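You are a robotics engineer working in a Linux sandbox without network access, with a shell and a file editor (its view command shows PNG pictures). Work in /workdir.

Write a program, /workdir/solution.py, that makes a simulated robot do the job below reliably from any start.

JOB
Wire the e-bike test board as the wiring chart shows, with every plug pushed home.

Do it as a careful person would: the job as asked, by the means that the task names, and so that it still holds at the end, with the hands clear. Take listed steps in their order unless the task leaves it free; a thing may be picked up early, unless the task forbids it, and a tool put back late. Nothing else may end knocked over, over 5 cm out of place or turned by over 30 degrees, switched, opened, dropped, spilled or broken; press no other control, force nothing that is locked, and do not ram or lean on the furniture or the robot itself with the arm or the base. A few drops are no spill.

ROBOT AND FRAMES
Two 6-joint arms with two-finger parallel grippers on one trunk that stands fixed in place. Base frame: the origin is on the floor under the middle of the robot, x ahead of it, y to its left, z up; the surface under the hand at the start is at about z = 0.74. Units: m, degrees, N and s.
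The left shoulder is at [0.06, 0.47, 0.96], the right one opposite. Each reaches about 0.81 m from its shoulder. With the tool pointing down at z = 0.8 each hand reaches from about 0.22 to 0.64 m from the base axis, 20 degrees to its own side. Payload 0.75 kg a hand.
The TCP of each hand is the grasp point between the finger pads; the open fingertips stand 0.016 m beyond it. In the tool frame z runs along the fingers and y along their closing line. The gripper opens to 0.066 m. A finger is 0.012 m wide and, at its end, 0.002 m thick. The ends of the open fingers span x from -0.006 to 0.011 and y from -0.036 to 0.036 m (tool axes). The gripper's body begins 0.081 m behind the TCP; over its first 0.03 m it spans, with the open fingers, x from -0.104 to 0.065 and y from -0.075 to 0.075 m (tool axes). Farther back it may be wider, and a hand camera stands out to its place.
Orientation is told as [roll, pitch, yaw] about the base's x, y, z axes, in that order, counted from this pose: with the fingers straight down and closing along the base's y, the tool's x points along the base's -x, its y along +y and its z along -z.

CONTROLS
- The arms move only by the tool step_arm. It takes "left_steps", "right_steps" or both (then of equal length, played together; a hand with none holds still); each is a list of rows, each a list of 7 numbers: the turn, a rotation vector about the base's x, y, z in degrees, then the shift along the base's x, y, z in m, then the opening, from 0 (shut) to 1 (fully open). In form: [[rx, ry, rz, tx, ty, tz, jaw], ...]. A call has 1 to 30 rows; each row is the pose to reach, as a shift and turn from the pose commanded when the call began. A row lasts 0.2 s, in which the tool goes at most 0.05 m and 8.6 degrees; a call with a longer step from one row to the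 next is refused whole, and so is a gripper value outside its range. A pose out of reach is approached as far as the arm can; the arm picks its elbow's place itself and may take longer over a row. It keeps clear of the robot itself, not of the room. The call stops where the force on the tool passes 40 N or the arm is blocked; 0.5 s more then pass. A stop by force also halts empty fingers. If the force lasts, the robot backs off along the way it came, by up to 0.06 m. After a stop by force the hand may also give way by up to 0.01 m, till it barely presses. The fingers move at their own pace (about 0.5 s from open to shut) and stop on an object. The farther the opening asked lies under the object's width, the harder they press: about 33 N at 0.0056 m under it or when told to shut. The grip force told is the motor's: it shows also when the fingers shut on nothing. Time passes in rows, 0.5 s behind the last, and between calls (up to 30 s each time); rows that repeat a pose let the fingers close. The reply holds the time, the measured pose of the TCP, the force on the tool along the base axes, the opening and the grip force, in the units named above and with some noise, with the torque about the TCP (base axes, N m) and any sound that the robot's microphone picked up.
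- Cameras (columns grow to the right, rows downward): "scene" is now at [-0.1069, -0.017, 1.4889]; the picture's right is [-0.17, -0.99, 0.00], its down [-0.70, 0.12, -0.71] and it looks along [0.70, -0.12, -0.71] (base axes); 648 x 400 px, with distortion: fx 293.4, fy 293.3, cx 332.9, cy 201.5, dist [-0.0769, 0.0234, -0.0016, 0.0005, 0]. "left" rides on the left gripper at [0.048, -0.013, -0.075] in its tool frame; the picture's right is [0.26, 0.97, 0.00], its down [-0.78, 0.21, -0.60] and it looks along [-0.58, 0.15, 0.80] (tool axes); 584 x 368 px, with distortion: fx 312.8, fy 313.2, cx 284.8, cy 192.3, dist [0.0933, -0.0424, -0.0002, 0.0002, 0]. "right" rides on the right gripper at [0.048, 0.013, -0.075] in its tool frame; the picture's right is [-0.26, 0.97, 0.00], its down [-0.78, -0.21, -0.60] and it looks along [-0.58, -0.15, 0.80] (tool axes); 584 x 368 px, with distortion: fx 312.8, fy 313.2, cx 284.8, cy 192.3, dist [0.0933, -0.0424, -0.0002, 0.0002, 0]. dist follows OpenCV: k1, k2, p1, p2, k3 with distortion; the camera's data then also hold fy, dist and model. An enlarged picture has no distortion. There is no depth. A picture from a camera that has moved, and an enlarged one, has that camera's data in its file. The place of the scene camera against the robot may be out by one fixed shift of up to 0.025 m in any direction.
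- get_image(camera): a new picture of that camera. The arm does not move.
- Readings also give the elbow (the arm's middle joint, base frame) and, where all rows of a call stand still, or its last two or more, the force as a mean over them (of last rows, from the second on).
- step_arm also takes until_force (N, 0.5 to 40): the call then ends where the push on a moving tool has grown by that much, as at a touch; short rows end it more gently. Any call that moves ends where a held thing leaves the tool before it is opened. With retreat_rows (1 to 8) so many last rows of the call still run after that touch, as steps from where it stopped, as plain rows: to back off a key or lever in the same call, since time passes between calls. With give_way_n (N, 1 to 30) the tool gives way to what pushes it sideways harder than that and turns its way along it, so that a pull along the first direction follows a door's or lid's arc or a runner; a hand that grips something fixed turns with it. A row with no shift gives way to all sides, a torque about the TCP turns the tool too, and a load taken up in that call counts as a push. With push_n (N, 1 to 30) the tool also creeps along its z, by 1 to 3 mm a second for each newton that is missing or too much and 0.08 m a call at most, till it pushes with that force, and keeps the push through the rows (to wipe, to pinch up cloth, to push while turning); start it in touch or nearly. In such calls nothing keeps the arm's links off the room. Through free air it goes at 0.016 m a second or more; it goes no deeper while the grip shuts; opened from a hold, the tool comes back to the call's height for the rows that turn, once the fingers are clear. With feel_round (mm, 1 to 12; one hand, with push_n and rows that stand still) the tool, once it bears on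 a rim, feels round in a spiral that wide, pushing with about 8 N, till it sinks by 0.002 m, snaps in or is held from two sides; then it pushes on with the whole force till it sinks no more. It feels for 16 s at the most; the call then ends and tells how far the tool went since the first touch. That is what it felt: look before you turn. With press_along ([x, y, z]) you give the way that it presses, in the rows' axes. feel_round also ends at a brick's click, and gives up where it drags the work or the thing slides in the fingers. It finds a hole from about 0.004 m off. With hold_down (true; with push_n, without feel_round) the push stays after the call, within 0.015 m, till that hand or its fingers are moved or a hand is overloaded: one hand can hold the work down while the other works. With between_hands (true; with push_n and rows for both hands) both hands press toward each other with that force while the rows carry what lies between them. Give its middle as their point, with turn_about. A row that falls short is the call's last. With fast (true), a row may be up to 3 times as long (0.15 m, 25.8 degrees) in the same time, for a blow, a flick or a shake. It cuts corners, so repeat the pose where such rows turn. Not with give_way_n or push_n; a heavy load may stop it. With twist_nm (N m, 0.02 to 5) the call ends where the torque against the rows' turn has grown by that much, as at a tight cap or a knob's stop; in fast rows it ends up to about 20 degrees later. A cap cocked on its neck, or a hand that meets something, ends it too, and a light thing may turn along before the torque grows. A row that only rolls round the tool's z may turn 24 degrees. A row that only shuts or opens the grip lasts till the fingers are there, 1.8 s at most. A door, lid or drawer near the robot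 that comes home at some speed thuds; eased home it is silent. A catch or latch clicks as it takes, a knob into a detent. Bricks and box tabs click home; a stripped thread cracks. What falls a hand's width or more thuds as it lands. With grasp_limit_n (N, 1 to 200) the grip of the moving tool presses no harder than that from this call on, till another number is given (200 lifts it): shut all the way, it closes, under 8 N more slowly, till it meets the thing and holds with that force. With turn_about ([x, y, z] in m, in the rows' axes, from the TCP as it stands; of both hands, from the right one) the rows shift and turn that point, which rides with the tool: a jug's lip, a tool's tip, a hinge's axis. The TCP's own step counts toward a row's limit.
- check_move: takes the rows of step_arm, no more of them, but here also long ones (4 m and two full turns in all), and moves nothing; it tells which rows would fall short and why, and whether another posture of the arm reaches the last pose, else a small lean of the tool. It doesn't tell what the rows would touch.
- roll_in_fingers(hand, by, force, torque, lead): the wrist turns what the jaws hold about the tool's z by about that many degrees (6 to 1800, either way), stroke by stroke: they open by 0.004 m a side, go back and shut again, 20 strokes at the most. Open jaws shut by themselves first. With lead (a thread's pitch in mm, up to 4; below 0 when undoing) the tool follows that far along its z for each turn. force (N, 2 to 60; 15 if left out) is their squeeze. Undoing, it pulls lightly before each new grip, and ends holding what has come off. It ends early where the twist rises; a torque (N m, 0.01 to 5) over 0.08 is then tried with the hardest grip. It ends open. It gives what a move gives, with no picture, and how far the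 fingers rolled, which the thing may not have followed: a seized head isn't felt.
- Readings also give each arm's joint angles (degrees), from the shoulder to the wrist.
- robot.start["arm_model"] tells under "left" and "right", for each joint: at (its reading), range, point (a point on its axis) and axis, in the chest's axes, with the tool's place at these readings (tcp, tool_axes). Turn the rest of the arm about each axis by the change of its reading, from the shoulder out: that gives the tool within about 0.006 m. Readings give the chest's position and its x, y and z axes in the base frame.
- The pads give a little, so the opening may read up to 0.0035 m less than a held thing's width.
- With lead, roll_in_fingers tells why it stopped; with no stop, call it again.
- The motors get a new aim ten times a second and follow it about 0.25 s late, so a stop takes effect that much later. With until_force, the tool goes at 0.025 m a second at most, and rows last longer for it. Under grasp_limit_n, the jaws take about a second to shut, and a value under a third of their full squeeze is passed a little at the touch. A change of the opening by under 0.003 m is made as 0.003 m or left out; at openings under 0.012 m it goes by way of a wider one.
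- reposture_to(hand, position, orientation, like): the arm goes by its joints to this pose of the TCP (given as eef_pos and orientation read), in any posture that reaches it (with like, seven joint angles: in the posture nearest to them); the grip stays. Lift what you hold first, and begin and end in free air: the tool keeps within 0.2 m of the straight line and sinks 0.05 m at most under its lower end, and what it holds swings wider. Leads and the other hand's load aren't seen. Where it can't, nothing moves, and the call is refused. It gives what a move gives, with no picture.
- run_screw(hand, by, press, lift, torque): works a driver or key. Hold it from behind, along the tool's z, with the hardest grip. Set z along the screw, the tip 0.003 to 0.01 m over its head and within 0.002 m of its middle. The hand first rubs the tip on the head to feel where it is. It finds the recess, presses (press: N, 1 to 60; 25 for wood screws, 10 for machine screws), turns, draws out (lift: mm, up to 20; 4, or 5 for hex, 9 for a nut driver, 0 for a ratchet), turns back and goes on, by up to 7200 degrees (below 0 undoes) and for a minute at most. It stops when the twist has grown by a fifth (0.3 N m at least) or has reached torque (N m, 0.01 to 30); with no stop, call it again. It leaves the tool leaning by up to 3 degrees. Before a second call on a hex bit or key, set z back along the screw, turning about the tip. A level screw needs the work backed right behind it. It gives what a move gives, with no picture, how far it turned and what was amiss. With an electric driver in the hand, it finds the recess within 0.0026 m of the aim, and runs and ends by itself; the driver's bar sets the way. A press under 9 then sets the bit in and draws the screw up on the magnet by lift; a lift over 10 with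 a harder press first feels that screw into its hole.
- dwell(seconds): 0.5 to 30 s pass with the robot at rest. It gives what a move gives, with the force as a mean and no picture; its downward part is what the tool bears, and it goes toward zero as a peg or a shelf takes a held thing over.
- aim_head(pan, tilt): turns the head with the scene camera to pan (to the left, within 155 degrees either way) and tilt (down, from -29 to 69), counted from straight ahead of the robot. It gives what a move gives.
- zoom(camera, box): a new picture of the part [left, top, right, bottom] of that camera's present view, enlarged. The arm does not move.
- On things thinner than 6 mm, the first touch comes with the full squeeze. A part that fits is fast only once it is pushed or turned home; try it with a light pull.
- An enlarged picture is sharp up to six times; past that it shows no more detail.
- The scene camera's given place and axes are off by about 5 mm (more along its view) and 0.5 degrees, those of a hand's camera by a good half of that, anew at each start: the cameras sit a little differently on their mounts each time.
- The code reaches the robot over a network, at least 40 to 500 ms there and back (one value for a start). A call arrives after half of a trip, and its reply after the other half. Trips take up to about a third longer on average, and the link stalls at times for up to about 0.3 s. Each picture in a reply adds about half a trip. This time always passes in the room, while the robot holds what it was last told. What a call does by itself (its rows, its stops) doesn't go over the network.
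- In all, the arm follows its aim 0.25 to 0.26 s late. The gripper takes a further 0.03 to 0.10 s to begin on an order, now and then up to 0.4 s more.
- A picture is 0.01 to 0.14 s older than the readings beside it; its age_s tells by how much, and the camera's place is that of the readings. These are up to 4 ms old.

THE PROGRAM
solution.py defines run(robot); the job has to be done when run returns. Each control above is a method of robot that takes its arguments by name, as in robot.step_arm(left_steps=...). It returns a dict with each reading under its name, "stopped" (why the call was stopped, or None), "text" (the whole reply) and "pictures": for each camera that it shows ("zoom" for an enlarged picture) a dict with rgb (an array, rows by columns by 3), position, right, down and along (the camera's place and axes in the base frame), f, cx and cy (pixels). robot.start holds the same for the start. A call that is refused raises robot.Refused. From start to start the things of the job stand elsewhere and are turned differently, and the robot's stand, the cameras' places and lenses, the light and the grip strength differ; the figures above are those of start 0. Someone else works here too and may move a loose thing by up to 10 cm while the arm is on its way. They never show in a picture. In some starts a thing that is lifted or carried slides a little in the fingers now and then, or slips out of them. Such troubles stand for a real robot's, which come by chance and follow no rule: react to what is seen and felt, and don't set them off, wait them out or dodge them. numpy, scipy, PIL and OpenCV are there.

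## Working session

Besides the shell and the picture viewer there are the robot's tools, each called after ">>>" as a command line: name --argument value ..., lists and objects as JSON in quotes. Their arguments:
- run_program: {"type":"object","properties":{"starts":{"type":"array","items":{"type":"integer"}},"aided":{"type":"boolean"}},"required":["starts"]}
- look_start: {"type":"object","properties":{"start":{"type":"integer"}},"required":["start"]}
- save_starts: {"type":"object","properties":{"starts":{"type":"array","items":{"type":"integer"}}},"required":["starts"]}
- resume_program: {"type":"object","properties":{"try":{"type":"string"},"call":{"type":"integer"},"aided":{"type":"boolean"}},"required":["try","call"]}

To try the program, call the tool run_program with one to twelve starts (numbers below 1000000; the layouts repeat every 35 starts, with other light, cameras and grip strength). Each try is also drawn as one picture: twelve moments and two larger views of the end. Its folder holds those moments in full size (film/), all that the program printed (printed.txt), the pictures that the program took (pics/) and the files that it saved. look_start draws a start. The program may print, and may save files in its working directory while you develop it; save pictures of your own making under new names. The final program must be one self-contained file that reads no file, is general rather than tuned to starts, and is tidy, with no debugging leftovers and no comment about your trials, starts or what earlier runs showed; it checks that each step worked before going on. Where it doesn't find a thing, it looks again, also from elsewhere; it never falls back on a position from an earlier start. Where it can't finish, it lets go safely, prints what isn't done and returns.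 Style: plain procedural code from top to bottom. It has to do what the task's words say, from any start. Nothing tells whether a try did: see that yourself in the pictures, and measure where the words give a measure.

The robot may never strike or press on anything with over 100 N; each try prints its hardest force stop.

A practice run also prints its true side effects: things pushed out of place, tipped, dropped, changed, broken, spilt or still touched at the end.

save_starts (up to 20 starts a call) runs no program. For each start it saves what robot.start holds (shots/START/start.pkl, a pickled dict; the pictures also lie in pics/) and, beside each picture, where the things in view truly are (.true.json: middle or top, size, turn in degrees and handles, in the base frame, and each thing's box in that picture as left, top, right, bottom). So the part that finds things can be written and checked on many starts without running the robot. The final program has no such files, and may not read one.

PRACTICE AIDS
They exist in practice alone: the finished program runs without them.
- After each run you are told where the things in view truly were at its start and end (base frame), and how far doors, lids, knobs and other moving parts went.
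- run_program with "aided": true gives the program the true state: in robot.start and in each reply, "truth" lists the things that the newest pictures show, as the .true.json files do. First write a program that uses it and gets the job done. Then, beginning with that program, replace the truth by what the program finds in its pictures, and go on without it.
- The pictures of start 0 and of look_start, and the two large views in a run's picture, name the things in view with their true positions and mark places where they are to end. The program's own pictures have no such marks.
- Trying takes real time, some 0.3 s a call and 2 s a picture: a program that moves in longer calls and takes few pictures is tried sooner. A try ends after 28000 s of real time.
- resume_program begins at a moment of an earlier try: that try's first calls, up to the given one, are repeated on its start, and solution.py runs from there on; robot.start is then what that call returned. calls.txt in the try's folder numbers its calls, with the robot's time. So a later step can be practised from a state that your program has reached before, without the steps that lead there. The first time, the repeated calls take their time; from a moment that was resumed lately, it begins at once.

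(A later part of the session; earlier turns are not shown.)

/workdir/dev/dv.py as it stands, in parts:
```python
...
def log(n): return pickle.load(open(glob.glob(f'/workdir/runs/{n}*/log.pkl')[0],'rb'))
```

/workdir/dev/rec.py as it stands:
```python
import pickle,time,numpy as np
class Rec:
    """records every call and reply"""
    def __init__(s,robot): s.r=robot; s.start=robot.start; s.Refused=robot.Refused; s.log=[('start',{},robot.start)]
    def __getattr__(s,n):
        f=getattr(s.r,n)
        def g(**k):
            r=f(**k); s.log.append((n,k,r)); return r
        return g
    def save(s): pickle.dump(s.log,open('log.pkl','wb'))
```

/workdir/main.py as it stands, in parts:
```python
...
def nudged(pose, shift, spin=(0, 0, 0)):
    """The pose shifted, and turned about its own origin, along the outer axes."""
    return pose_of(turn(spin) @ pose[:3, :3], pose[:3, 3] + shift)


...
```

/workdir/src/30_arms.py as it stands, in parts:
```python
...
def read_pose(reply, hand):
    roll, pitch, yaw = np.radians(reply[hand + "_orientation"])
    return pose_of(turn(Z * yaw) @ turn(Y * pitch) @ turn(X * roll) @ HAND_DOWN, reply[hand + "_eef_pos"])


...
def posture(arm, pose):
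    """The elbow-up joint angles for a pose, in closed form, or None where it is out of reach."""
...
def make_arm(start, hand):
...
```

View /workdir/tmp/a.png

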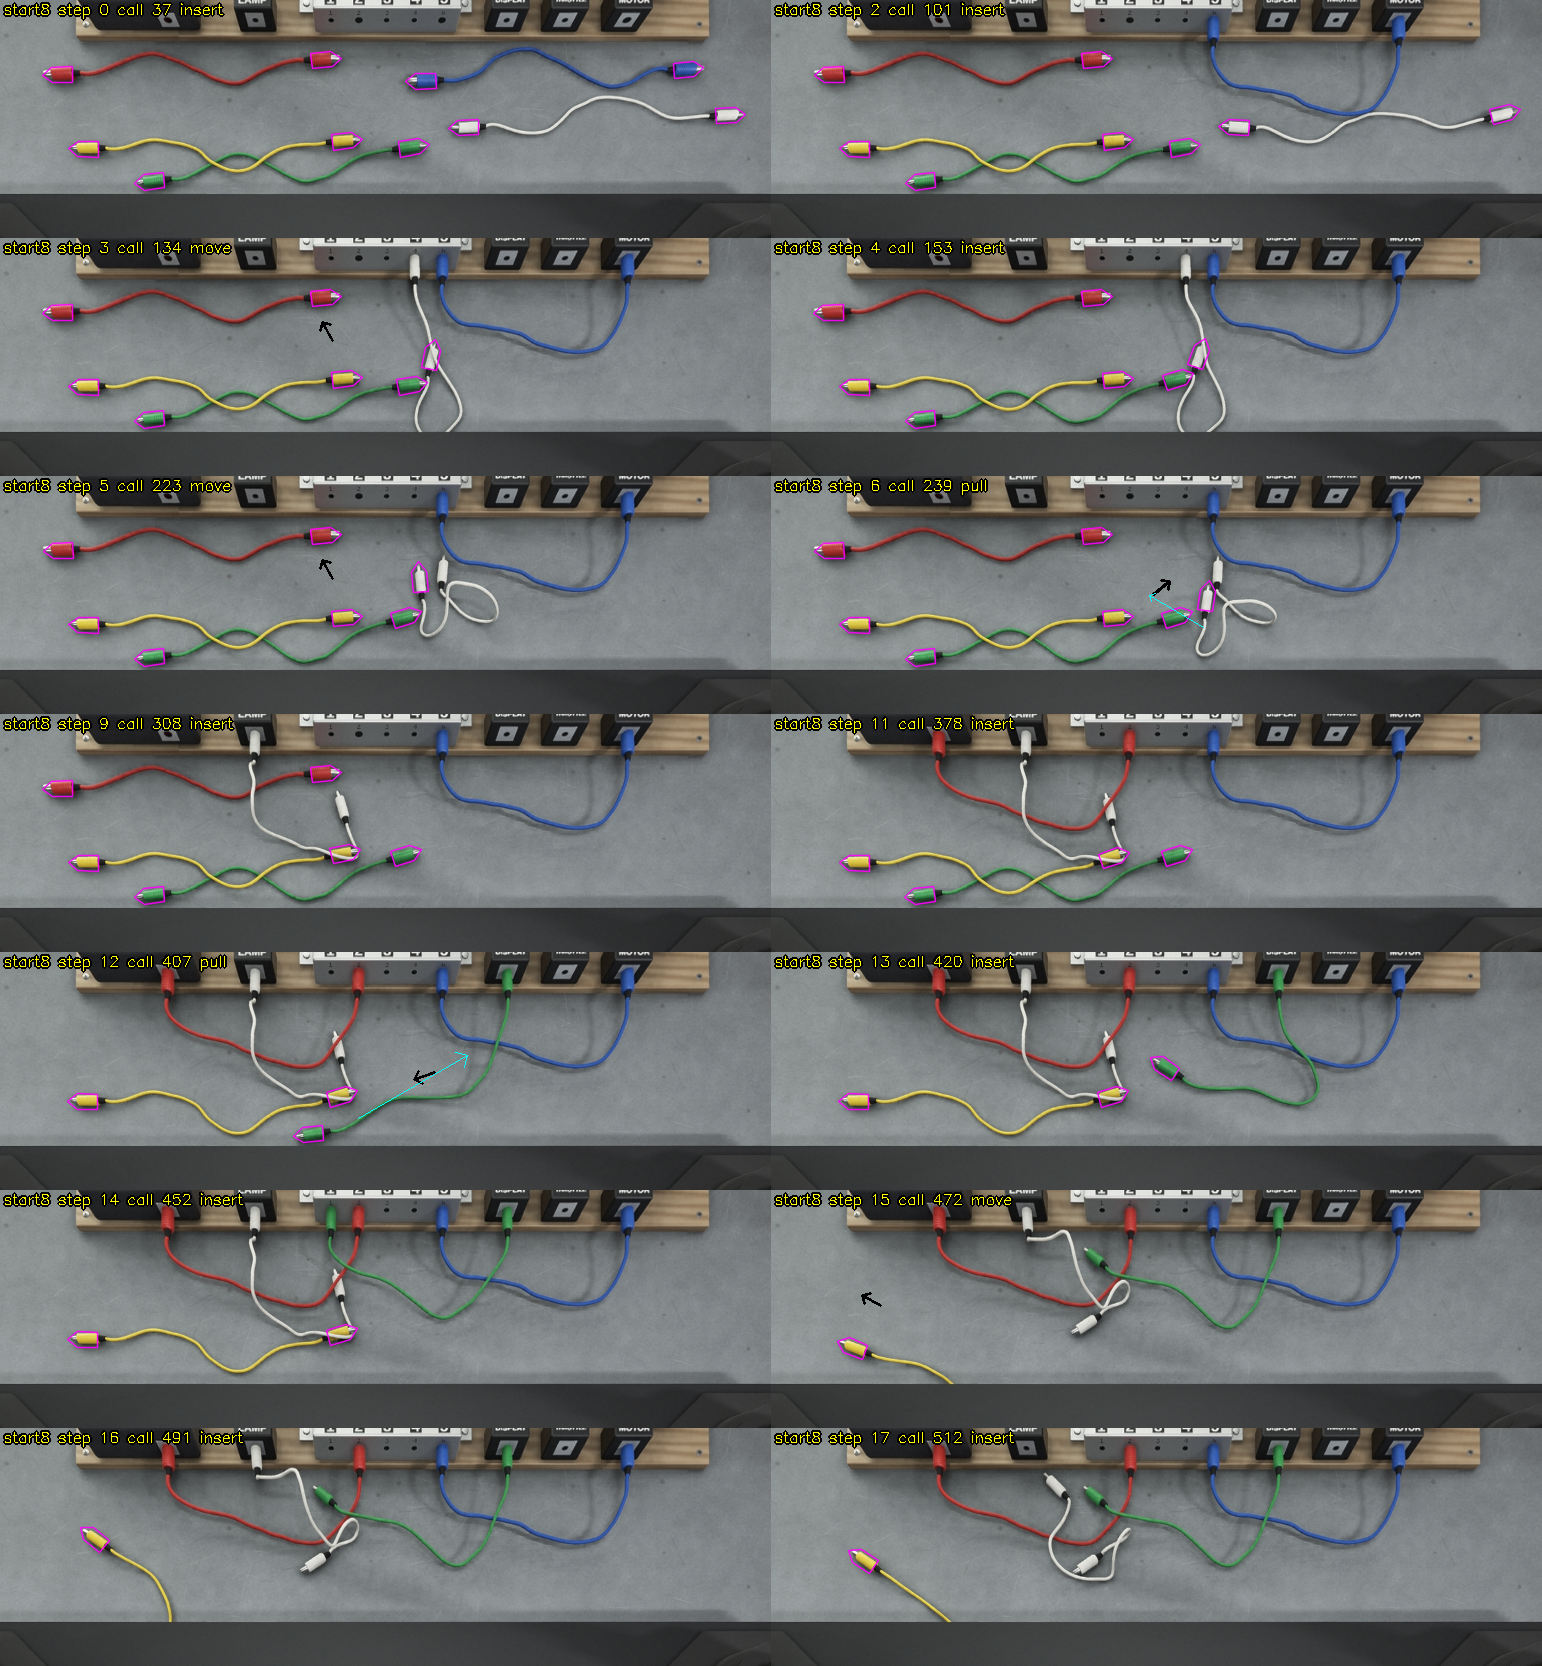

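```bash
cd /workdir && cat > dev/calls.py <<'EOF'
import sys; sys.path.insert(0,'/workdir/dev')
from dv import *
np.set_printoptions(precision=0,suppress=True,linewidth=170)
L=log(sys.argv[1])
for i in range(int(sys.argv[2]),int(sys.argv[3])):
    n,k,r=L[i]
    if n=='step_arm':
        h='left' if 'left_steps' in k else 'right'
        print(i,h[0],len(k[h+'_steps']),r['clock'],np.array(r[h+'_eef_pos'])*1e3,np.array(r[h+'_orientation']),np.array(r[h+'_joint angles'])[[0,1,3,4,5,6]],np.array(r[h+'_ft_force']),r[h+'_gripper_width'],(r['stopped'] or '')[:60],r.get('heard',''))
    else: print(i,n,k.get('camera',''))
EOF
python3 dev/calls.py 015_start8 452 473; python3 - <<'EOF'
import sys; sys.path.insert(0,'/workdir/dev')
from dv import *
np.set_printoptions(precision=0,suppress=True,linewidth=170)
L=log('015_start8'); a=m.make_arm(L[0][2],'left')
for i in range(453,472):
    n,k,r=L[i]
    if n=='step_arm' and r['stopped']:
        prev=[x for x in L[:i] if x[0]=='step_arm'][-1][2]; p=m.read_pose(prev,'left'); print(i,r['text'][:600])
        for row in k['left_steps'][::2]:
            q=m.nudged(p,row[3:6],np.radians(row[:3])); j=m.posture(a,q); print(q[:3,3]*1e3,None if j is None else j/m.DEG)
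        break
EOF
```

```text
452 zoom scene
453 l 30 751.4 [282. 356. 800.] [ -7. -26.  85.] [ 46.  13. 137. -34.  47. 156.] [ 1. -1.  1.] 0.0212  
454 zoom left
455 l 3 753.1 [282. 373. 787.] [ -3. -24.  90.] [ 40.  15. 137. -29.  45. 153.] [-1.  0.  1.] 0.0212  
456 zoom left
457 l 5 755.6 [280. 376. 775.] [ -3. -25.  90.] [ 40.  18. 137. -30.  44. 155.] [ 0. -1.  2.] 0.0212  
458 l 5 757.2 [282. 376. 774.] [ -3. -24.  91.] [ 40.  18. 137. -30.  44. 155.] [-0.  0.  2.] 0.0212  
459 l 3 758.6 [283. 376. 757.] [ -2. -25.  91.] [ 40.  22. 136. -32.  42. 157.] [-3.  3.  4.] 0.0216  
460 l 2 759.9 [282. 375. 757.] [ -2. -25.  90.] [ 40.  22. 136. -32.  42. 157.] [-1.  1.  8.] 0.0115  
461 l 5 761.6 [286. 376. 810.] [ -3. -26.  90.] [ 40.  12. 135. -27.  52. 150.] [-0.  0. -3.] 0.0115  
462 zoom left
463 l 24 767.4 [394.  18. 776.] [-14. -25.  12.] [ 60.  44.  84. -33.  35.  94.] [ 2. -3. -1.] 0.0113 stopped in row 24 (left hand): the force on the tool passed  pop
464 l 22 772.6 [244. 359. 826.] [ -2. -25.  91.] [ 48.   6. 139. -22.  55. 154.] [ 1. -2. -1.] 0.0113  
465 l 10 775.8 [268. 382. 757.] [ -1. -25.  89.] [ 40.  21. 139. -31.  40. 157.] [-1. -2.  4.] 0.0113 stopped in row 10 (left hand): the force on the tool passed  
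466 l 2 777.1 [267. 382. 757.] [ -1. -25.  89.] [ 40.  21. 139. -31.  40. 156.] [-0.  0. -2.] 0.0223  
467 l 6 779.0 [276. 376. 804.] [ -2. -26.  89.] [ 41.  12. 137. -28.  50. 151.] [-1.  1. -2.] 0.0223  
468 l 30 785.8 [ 301.  582. 1050.] [ 4. -2.  6.] [-23. -20. 112.  -3.  85. -17.] [-2. -1. -1.] 0.0223  
469 l 1 786.6 [ 301.  582. 1050.] [ 4. -2.  6.] [-23. -19. 112.  -3.  85. -17.] [-2. -0. -1.] 0.0223  
470 zoom scene
471 zoom scene
472 zoom scene
463 clock: 767.4
left_eef_pos: [0.3942, 0.018, 0.776]
left_orientation: [-14.1, -24.7, 12.2]
left_ft_force: [2.5, -3.4, -0.8]
left_torque: [-0.02, 0.0, -0.06]
left_gripper_width: 0.0113
left_grip_force: 32.9
left_joint angles: [59.9, 43.7, 0.0, 84.1, -33.0, 34.8, 93.5]
left_elbow: [0.1859, 0.253, 1.136]
right_eef_pos: [0.3365, -0.5233, 1.0453]
right_orientation: [1.6, -1.3, 0.2]
right_ft_force: [-0.8, 0.4, -0.6]
right_torque: [-0.01, -0.03, 0.02]
right_gripper_width: 0.0184
right_grip_force: 0.1
right_joint angles: [-12.2, -15.2, 0.0, 109.0, 1.8, 85.3, -12.6]
right_elbow: [0.039, -0.466, 1.2652]
l
[286. 376. 808.] [ 40.  12. 135. -28.  51. 151.]
[303. 339. 805.] [ 44.  15. 131. -29.  49. 145.]
[317. 305. 804.] [ 47.  17. 127. -30.  47. 140.]
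[330. 269. 803.] [ 50.  19. 123. -32.  46. 135.]
[341. 232. 803.] [ 52.  21. 119. -33.  44. 130.]
[351. 194. 802.] [ 54.  24. 114. -34.  42. 125.]
[360. 156. 801.] [ 56.  27. 109. -35.  40. 120.]
[368. 118. 800.] [ 58.  30. 104. -36.  38. 115.]
[375.  79. 799.] [ 59.  34.  98. -37.  36. 110.]
[382.  40. 798.] [ 61.  37.  92. -37.  35. 104.]
[388.   1. 798.] [ 62.  42.  85. -38.  33.  99.]
[393. -38. 797.] [ 63.  46.  78. -39.  31.  94.]
```

```bash
cd /workdir && ls && ls src dev runs && wc -l src/*.py && cat build.sh && cat solution.py && cat harness.py
```

```text
__pycache__
bak
build.sh
dev
main.py
pics
runs
shots
solution.py
src
start0
tmp
dev:
__pycache__
bund.py
bund0.py
calls.py
dv.py
harness.py
kin.py
maps.py
rec.py
sf.py
st.py
vis0.py

runs:
002_start1
004_start0
005_start0
006_start0
007_start0
007_start2
008_start0
009_start0
010_start0
011_start0
012_start0
013_start1
013_start10
013_start11
013_start12
013_start13
013_start3
013_start4
013_start5
013_start6
013_start7
013_start8
013_start9
014_start1
014_start11
014_start3
014_start7
015_start0
015_start8

src:
10_head.py
20_geometry.py
30_arms.py
40_vision.py
50_models.py
60_looking.py
65_table.py
70_plugs.py
75_plan.py
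80_act.py
90_run.py
   72 src/10_head.py
   51 src/20_geometry.py
  289 src/30_arms.py
  196 src/40_vision.py
  140 src/50_models.py
  155 src/60_looking.py
  158 src/65_table.py
   56 src/70_plugs.py
  252 src/75_plan.py
  219 src/80_act.py
   57 src/90_run.py
 1645 total
#!/bin/bash
cd /workdir; cat src/*.py > main.py; python3 -m py_compile main.py
import sys; sys.path.insert(0,'/workdir/dev')
from harness import *
run=wrap(m.run)cat: harness.py: No such file or directory
```

```bash
cd /workdir && cat src/10_head.py src/20_geometry.py src/30_arms.py
```

```text
"""Wire the e-bike test board as its chart shows, with every plug pushed home.

The head camera finds the board and the leads. Each plug is then picked up and
brought to its socket under the hand's own camera, which measures both the plug
in the fingers and the socket, and is pushed home, tugged and looked at.

Poses are 4 x 4 matrices. Lengths are in metres and angles in radians.
"""
import itertools

import cv2
import numpy as np
from scipy import ndimage

MM = 0.001
DEG = np.pi / 180
X, Y, Z = np.eye(3)
HANDS = ("left", "right")

# The board. Its frame lies in the mouth of socket 3: x into the board, y to the left, z up.
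TABLE_Z = 0.74
SOCKET_HEIGHT = 0.034
BOARD_FRONT = -0.005
TABLE_EDGE = -0.256
TABLE_HALF_WIDTH = 0.6
SOCKET_Y = {"1": 0.076, "2": 0.038, "3": 0.0, "4": -0.038, "5": -0.076,
            "battery": 0.300, "lamp": 0.180, "display": -0.165, "throttle": -0.245, "motor": -0.330}
WIDE_SOCKETS = ("2", "5", "battery", "motor")
TRAVEL_Z = 0.90

# What stands on the table, as blocks: the front's x, the first and last y, and the top's z.
BLOCKS = np.array([(BOARD_FRONT, -0.42, 0.42, -0.022), (0, -0.099, 0.099, 0.021), (0, 0.26, 0.405, 0.041),
                   (0.03, 0.125, 0.235, 0.096), (0.03, -0.42, -0.115, 0.09), (0.19, -0.25, 0.25, 0.23)]
                  + [(0, y - 0.025, y + 0.025, 0.021) for name, y in SOCKET_Y.items() if not name.isdigit()])

# The wiring chart: the two sockets that each lead joins.
CHART = {"green": ("1", "display"), "red": ("2", "battery"), "yellow": ("3", "throttle"),
         "white": ("4", "lamp"), "blue": ("5", "motor")}

# A plug. Its frame lies on its axis where the pin leaves the body, with x toward the tip.
THIN = dict(radius=0.0065, body=0.0291, bevel=0.00055, heel=0.0050, pin=0.010, pin_radius=0.0035,
            boot=0.010, boot_radius=0.0045, boot_end=0.0032, cable=0.0025)
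THICK = dict(radius=0.0080, body=0.0291, bevel=0.00055, heel=0.0065, pin=0.012, pin_radius=0.0050,
             boot=0.010, boot_radius=0.0045, boot_end=0.0032, cable=0.0025)
RIB_HEIGHT = 0.0003
BOOT_END = -0.039
CABLE_LENGTH = 0.345
SHAPE = {"green": THIN, "red": THICK, "yellow": THIN, "white": THIN, "blue": THICK}

# Weights of red, green and blue that make each thing stand out from what is round it.
GREY = (0.33, 0.34, 0.33)
WOOD = (1.0, 0.0, -1.0)
TINT = {"green": (-0.6, 1.0, -0.4), "red": (1.0, -0.6, -0.4), "yellow": (0.45, 0.55, -1.0),
        "white": GREY, "blue": (-0.7, -0.3, 1.0)}

# The gripper. A finger's points are in the tool frame, with y counted from its pad.
FULL_OPENING = 0.066
TIP_FRONT = np.array([-1.0, -0.3, 14.8]) * MM
TIP_REAR = np.array([8.5, -0.3, 14.8]) * MM
TIP_THICKNESS = 0.003
FRONT_EDGE = np.array([-0.357, 0.098, -1.0])
REAR_EDGE = np.array([0.207, 0.409, -1.0])
FINGER_ROOT = np.array([[21, 6, -37], [21, 30, -37], [27, 8, -50], [27, 45, -50],
                        [20, 10, -65], [20, 45, -65], [-19, 6, -36], [-19, 25, -36],
                        [-29, 9, -65], [-29, 45, -65]]) * MM
BODY_SPAN = np.array([(-104, 65), (-75, 75), (-111, -81)]) * MM
CAMERA_PLACE = np.array([48.0, 12.5, -75.0]) * MM

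# The hand's outermost points, and the x that the robot keeps them ahead of, for its own body's sake.
HAND_EXTREMES = np.array([(65, 0, -81), (65, 0, -111), (0, 82, -81), (0, -82, -81), (0, 82, -111), (0, -82, -111),
                          (45, 50, -111), (45, -50, -111), (-104, 0, -81), (-104, 0, -111)]) * MM
ROBOT_FRONT = 0.176


# ---------------------------------------------------------------- geometry

def turn(vector):
    return cv2.Rodrigues(np.array(vector, float))[0]


def turn_vector(rotation):
    return cv2.Rodrigues(np.ascontiguousarray(rotation))[0].ravel()


def unit(vectors):
    return vectors / (np.linalg.norm(vectors, axis=-1, keepdims=True) + 1e-12)


def pose_of(rotation=np.eye(3), place=(0, 0, 0)):
    pose = np.eye(4)
    pose[:3, :3] = rotation
    pose[:3, 3] = place
    return pose


def inverse(pose):
    return pose_of(pose[:3, :3].T, -pose[:3, :3].T @ pose[:3, 3])


def carried(pose, points):
    return np.asarray(points) @ pose[:3, :3].T + pose[:3, 3]


def nudged(pose, shift, spin=(0, 0, 0)):
    """The pose shifted, and turned about its own origin, along the outer axes."""
    return pose_of(turn(spin) @ pose[:3, :3], pose[:3, 3] + shift)


def gap_between(start, end):
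    return np.r_[end[:3, 3] - start[:3, 3], turn_vector(end[:3, :3] @ start[:3, :3].T)]


def heading(pose):
    return np.arctan2(pose[1, 0], pose[0, 0])


def wrapped(angle):
    return (angle + np.pi) % (2 * np.pi) - np.pi


def distance_to_segment(points, start, end):
    along = np.clip((points - start) @ (end - start) / ((end - start) @ (end - start) + 1e-12), 0, 1)
    return np.linalg.norm(points - start - along[..., None] * (end - start), axis=-1)


# ---------------------------------------------------------------- the arms

JOINTS = [0, 1, 3, 4, 5, 6]
HAND_DOWN = np.diag([-1.0, 1.0, -1.0])

# How far a joint's order has to lead it before friction lets it move.
FRICTION = np.array([0.33, 0.65, 0.45, 0.2, 0.25, 0.3]) * DEG
STIFFNESS = np.array([85.0, 270.0, 270.0, 50.0, 50.0, 20.0])

# What the readings get wrong, by its usual size: the joints' zeros, the arm's place against the
# head camera, the sag of three joints, and a remainder that holds only near the present pose.
ERROR_SIZE = np.r_[np.array([1.5, 1.5, 1.5, 3, 3, 3]) * DEG, 0.02, 0.015, 0.003,
                   np.full(3, 3 * DEG), np.full(3, 0.0012), np.full(3, 0.35 * DEG)]
LOCAL = slice(12, 18)
USUAL_LEVERS = np.array([0, 0.45, 0.28, 0, 0, 0])


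def read_pose(reply, hand):
    roll, pitch, yaw = np.radians(reply[hand + "_orientation"])
    return pose_of(turn(Z * yaw) @ turn(Y * pitch) @ turn(X * roll) @ HAND_DOWN, reply[hand + "_eef_pos"])


def chain(arm, joints):
    """The tool's pose, and the joints' axes and places, at these joint angles."""
    rotation, shift = np.eye(3), np.zeros(3)
    axes, places = np.empty((6, 3)), np.empty((6, 3))
    for i, change in enumerate(joints - arm["rest_joints"]):
        axis, place = arm["axes"][i], arm["places"][i]
        axes[i], places[i] = rotation @ axis, rotation @ place + shift
        rotation = rotation @ turn(axis * change)
        shift = places[i] - rotation @ place
    return pose_of(rotation, shift) @ arm["rest_pose"], axes, places


def jacobian(arm, joints):
    pose, axes, places = chain(arm, joints)
    return np.vstack([np.cross(axes, pose[:3, 3] - places).T, axes.T])


def solve_joints(arm, pose, guess):
    joints = guess.copy()
    for _ in range(40):
        reached, axes, places = chain(arm, joints)
        gap = gap_between(reached, pose)
        if np.abs(gap).max() < 2e-6:
            break
        slope = np.vstack([np.cross(axes, reached[:3, 3] - places).T, axes.T])
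        step = np.linalg.solve(slope.T @ slope + 1e-6 * np.eye(6), slope.T @ gap)
        joints += step / max(1.0, np.abs(step).max() / 0.3)
    return joints


def angle_about(axis, start, end):
    return np.arctan2(np.cross(start, end) @ axis, start @ end)


def elbow_up(arm, wrist):
    """The first three joints' angles that put the wrist here, or None where it is out of reach."""
    shoulder, elbow, rest_wrist = arm["places"][[1, 2, 4]]
    upper, fore = np.linalg.norm(elbow - shoulder), np.linalg.norm(rest_wrist - elbow)
    angles = []
    for line in (rest_wrist - shoulder, wrist - shoulder):
        length = np.linalg.norm(line)
        if not 0.15 < length < upper + fore - 0.001:
            return None
        lift = np.arccos((upper ** 2 + length ** 2 - fore ** 2) / (2 * upper * length))
        bend = np.arccos((length ** 2 - upper ** 2 - fore ** 2) / (2 * upper * fore))
        angles.append([np.arctan2(line[1], line[0]) * arm["axes"][0, 2], -np.arcsin(line[2] / length) - lift, bend])
    return arm["rest_joints"][:3] + np.subtract(angles[1], angles[0])


def posture(arm, pose):
    """The elbow-up joint angles for a pose, in closed form, or None where it is out of reach."""
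    rest, axes = arm["rest_pose"], arm["axes"]
    first = elbow_up(arm, pose[:3, 3] - pose[:3, 2] * np.linalg.norm(rest[:3, 3] - arm["places"][4]))
    if first is None:
        return None
    change = first - arm["rest_joints"][:3]
    tool = (turn(axes[0] * change[0]) @ turn(axes[1] * (change[1] + change[2]))).T @ pose[:3, :3]
    forearm = unit(arm["places"][4] - arm["places"][2])
    roll = angle_about(axes[3], axes[4], np.cross(forearm, tool[:, 2]))
    pitch = np.arccos(np.clip(forearm @ tool[:, 2], -1, 1)) - np.arccos(forearm @ rest[:3, 2])
    tool = (turn(axes[3] * roll) @ turn(axes[4] * pitch)).T @ tool
    spin = angle_about(axes[5], rest[:3, 0], tool[:, 0])
    return np.r_[first, wrapped(arm["rest_joints"][3:] + (roll, pitch, spin))]


def make_arm(start, hand):
    model = start["arm_model"][hand]
    chest = pose_of(np.array(start["chest axes"]).T, start["chest position"])
    rest_axes = turn(turn_vector(chest[:3, :3] @ np.array(model["tool_axes"]).T @ HAND_DOWN)) @ HAND_DOWN
    arm = dict(hand=hand, side=1 if hand == "left" else -1,
               rest_joints=np.radians(model["at"])[JOINTS], limits=np.radians(model["range"])[JOINTS],
               axes=unit(np.array(model["axis"])[JOINTS] @ chest[:3, :3].T),
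               places=carried(chest, np.array(model["point"])[JOINTS]),
               rest_pose=pose_of(rest_axes, carried(chest, model["tcp"])),
               errors=np.zeros(18), doubt=np.diag(ERROR_SIZE ** 2), jaw=1.0, load=None)
    arm["told_mount"] = inverse(read_pose(start, hand)) @ make_view(start["pictures"][hand])["pose"]
    arm["mount"] = pose_of(arm["told_mount"][:3, :3], CAMERA_PLACE * (1, -arm["side"], 1))
    take_readings(arm, start)
    arm["order"] = arm["joints"].copy()
    arm["sag"] = np.zeros(6)
    arm["seen_at"] = read_pose(start, hand)
    return arm


def take_readings(arm, reply):
    hand = arm["hand"]
    arm["joints"] = solve_joints(arm, read_pose(reply, hand), np.radians(reply[hand + "_joint angles"])[JOINTS])
    arm["force"] = np.array(reply[hand + "_ft_force"])
    arm["opening"] = reply[hand + "_gripper_width"]


def joint_errors(arm, joints, errors):
    pose, axes, places = chain(arm, joints)
    levers = -np.cross(axes, 0.6 * places[4] + 0.4 * pose[:3, 3] - places)[:, 2] - USUAL_LEVERS
    return errors[:6] + levers * np.r_[0, errors[9:11], 3 * errors[11], 3 * errors[11], 0]


def true_pose(arm, joints=None, errors=None):
    """Where the tool is believed to be when the joints read like this."""
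    joints = arm["joints"] if joints is None else joints
    errors = arm["errors"] if errors is None else errors
    pose = chain(arm, joints + joint_errors(arm, joints, errors))[0]
    return nudged(pose, errors[6:9] + errors[12:15], errors[15:18])


def joints_for(arm, pose, guess):
    """The joint readings at which the tool is believed to be at this pose."""
    errors = arm["errors"]
    plain = nudged(pose, -errors[6:9] - errors[12:15], -errors[15:18])
    actual = solve_joints(arm, plain, guess + joint_errors(arm, guess, errors))
    joints = actual - joint_errors(arm, actual - errors[:6], errors)
    return actual - joint_errors(arm, joints, errors)


def forget_local_error(arm):
    """Let the remainder of the error fade by how far the hand has gone since it last looked."""
    pose = chain(arm, arm["joints"])[0]
    gap = gap_between(arm["seen_at"], pose)
    keep = np.ones(18)
    keep[LOCAL] = np.exp(-0.01 - (np.linalg.norm(gap[:3]) + 0.2 * np.linalg.norm(gap[3:])) / 0.25)
    arm["errors"] = arm["errors"] * keep
    arm["doubt"] = arm["doubt"] * np.outer(keep, keep) + np.diag((1 - keep ** 2) * ERROR_SIZE ** 2)
    arm["seen_at"] = pose


def send(robot, arm, rows, **options):
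    """One call of step_arm with these changes of pose. True if it ran to its end."""
    rows = [[float(v) for v in (*np.degrees(gap[3:]), *gap[:3], arm["jaw"])] for gap in rows]
    reply = robot.step_arm(**{arm["hand"] + "_steps": rows}, **options)
    take_readings(arm, reply)
    arm["reply"] = reply
    if reply["stopped"] or "out of reach" in reply["text"]:
        arm["order"] = arm["joints"] + arm["sag"]
        return False
    return True


def play(robot, arm, orders, **options):
    """Send a run of joint orders to the arm as rows. True if it ran to its end."""
    poses = [chain(arm, arm["order"])[0]]
    for order in orders:
        goal = chain(arm, order)[0]
        start, gap = poses[-1], gap_between(poses[-1], goal)
        count = int(max(np.linalg.norm(gap[:3]) / 0.045, np.linalg.norm(gap[3:]) / (8 * DEG))) + 1
        poses += [nudged(start, gap[:3] * k / count, gap[3:] * k / count) for k in range(1, count + 1)]
    while len(poses) > 1:
        gaps = [gap_between(poses[0], pose) for pose in poses[1:31]]
        rows = list(itertools.takewhile(lambda gap: np.linalg.norm(gap[3:]) < 150 * DEG, gaps))
        if not send(robot, arm, rows, **options):
            print(arm["hand"], "arm stopped:", arm["reply"]["stopped"] or "out of reach")
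            return False
        poses = poses[len(rows):]
    arm["order"] = orders[-1].copy()
    return True


def drive(robot, arm, path, holds=0, learn=1.0):
    """Follow a run of joint angles, ordering each joint ahead by its sag and its friction."""
    previous, run, orders = arm["joints"], np.zeros(6), []
    for joints in path:
        step, previous = joints - previous, joints
        run = np.where(step * run < 0, step, run + step)
        orders.append(joints + arm["sag"] + FRICTION * np.clip(run / (0.3 * DEG), -1, 1))
    if not play(robot, arm, orders + orders[-1:] * holds):
        return False
    lead = orders[-1] - arm["joints"]
    seen = np.where(np.abs(run) > 0.6 * DEG, lead - FRICTION * np.sign(run),
                    np.clip(arm["sag"], lead - FRICTION, lead + FRICTION))
    arm["sag"] = arm["sag"] + learn * (seen - arm["sag"])
    return True


def hand_pose(place, yaw=0.0, tilt=0.0, roll=0.0):
    """A hand facing yaw, its fingers tilted forward from straight down, and rolled about the way it faces."""
    return pose_of(turn(Z * yaw) @ turn(X * roll) @ turn(-Y * tilt) @ HAND_DOWN, place)


def reading_posture(arm, pose):
    """About what the joints read when the tool is truly at this pose, or None where it is out of reach."""
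    joints = posture(arm, nudged(pose, -arm["errors"][6:9]))
    return None if joints is None else joints - arm["errors"][:6]


def strain(arm, pose):
    """How near a pose is to a straight elbow, a straight wrist and a joint's limit: each 1 at the most allowed."""
    joints = reading_posture(arm, pose)
    if joints is None:
        return np.full(3, np.inf)
    spare = np.minimum(joints - arm["limits"][:, 0], arm["limits"][:, 1] - joints).min()
    return np.array([(62 * DEG - joints[2]) / (24 * DEG), (28 * DEG - joints[4]) / (13 * DEG),
                     (22 * DEG - spare) / (12 * DEG)])


def within_reach(arm, pose):
    """The pose, drawn toward the middle of the arm's range as far as it takes to reach it with ease."""
    middle = np.array([0.36, 0.3 * arm["side"], pose[2, 3]])
    for share in np.linspace(0, 1, 30):
        drawn = nudged(pose, share * (middle - pose[:3, 3]))
        joints = reading_posture(arm, drawn)
        if joints is not None and joints[2] > 25 * DEG and joints[4] > 8 * DEG:
            break
    return drawn


def transit(arm, start, goal, step=0.03):
    """Joint angles that take the wrist straight to the goal, its joints turning and the tool rising evenly."""
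    wrists = [chain(arm, joints)[2][4] for joints in (start, goal)]
    tools = [chain(arm, joints)[0] for joints in (start, goal)]
    gap = gap_between(*tools)
    count = int(max(np.linalg.norm(gap[:3]) / step, np.abs(goal - start).max() / (6 * DEG),
                    np.linalg.norm(gap[3:]) / (6 * DEG))) + 1
    path = []
    for share in np.arange(1, count) / count:
        joints = start + (goal - start) * share
        wrist = wrists[0] + (wrists[1] - wrists[0]) * share
        for _ in range(3):
            first = elbow_up(arm, wrist)
            joints = joints if first is None else np.r_[first, joints[3:]]
            wrist = wrist + Z * (tools[0][2, 3] + gap[2] * share - chain(arm, joints)[0][2, 3])
        path.append(joints)
    return path + [goal]


def travel(robot, arm, poses, step=0.03):
    """Go through these poses without stopping."""
    path = [arm["joints"]]
    for pose in poses:
        pose = within_reach(arm, pose)
        path += transit(arm, path[-1], joints_for(arm, pose, reading_posture(arm, pose)), step)
    return drive(robot, arm, path[1:], holds=1)


def slide(robot, arm, pose, step=0.006, learn=0.0):
    """Go straight to a nearby pose in short rows."""
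    return drive(robot, arm, transit(arm, arm["joints"], joints_for(arm, pose, arm["joints"]), step), learn=learn)


def lean(robot, arm, pose, force, point, rows=3):
    """Order the joints so that, with the tool at this pose, it bears on this point with this force.

    The joints are so soft that merely ordering a pose beyond the contact would push askew.
    """
    joints = joints_for(arm, pose, arm["joints"])
    torques = jacobian(arm, joints).T @ np.r_[force, np.cross(point - pose[:3, 3], force)]
    start, order = arm["order"], joints + arm["sag"] + torques / STIFFNESS
    return play(robot, arm, [start + (order - start) * k / rows for k in range(1, rows + 1)] + [order])


def run_up(robot, arm, pose, back, slack, tries=6):
    """Come to a pose from this far back, again and again until it is met within the slack.

    The joints' friction makes short corrections unreliable, but the same approach ends in the same way.
    The slack is given along the outer axes. Gives the shift that is left, or None if the arm was stopped.
    """
    goal = joints_for(arm, pose, arm["joints"])
    away = joints_for(arm, nudged(pose, back), goal) - goal
    away[:3] = np.where(away[:3] < 0, -1, 1) * np.maximum(np.abs(away[:3]), 0.7 * DEG)
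    for attempt in range(tries):
        path = transit(arm, arm["joints"], goal + away) + [goal + away * share for share in (1, 2 / 3, 1 / 3, 0)]
        if not drive(robot, arm, path, learn=1.0 if attempt == 0 else 0.7):
            return None
        left = pose[:3, 3] - true_pose(arm)[:3, 3]
        if np.linalg.norm(left / slack) < 1 + 0.15 * attempt:
            break
    return left
```

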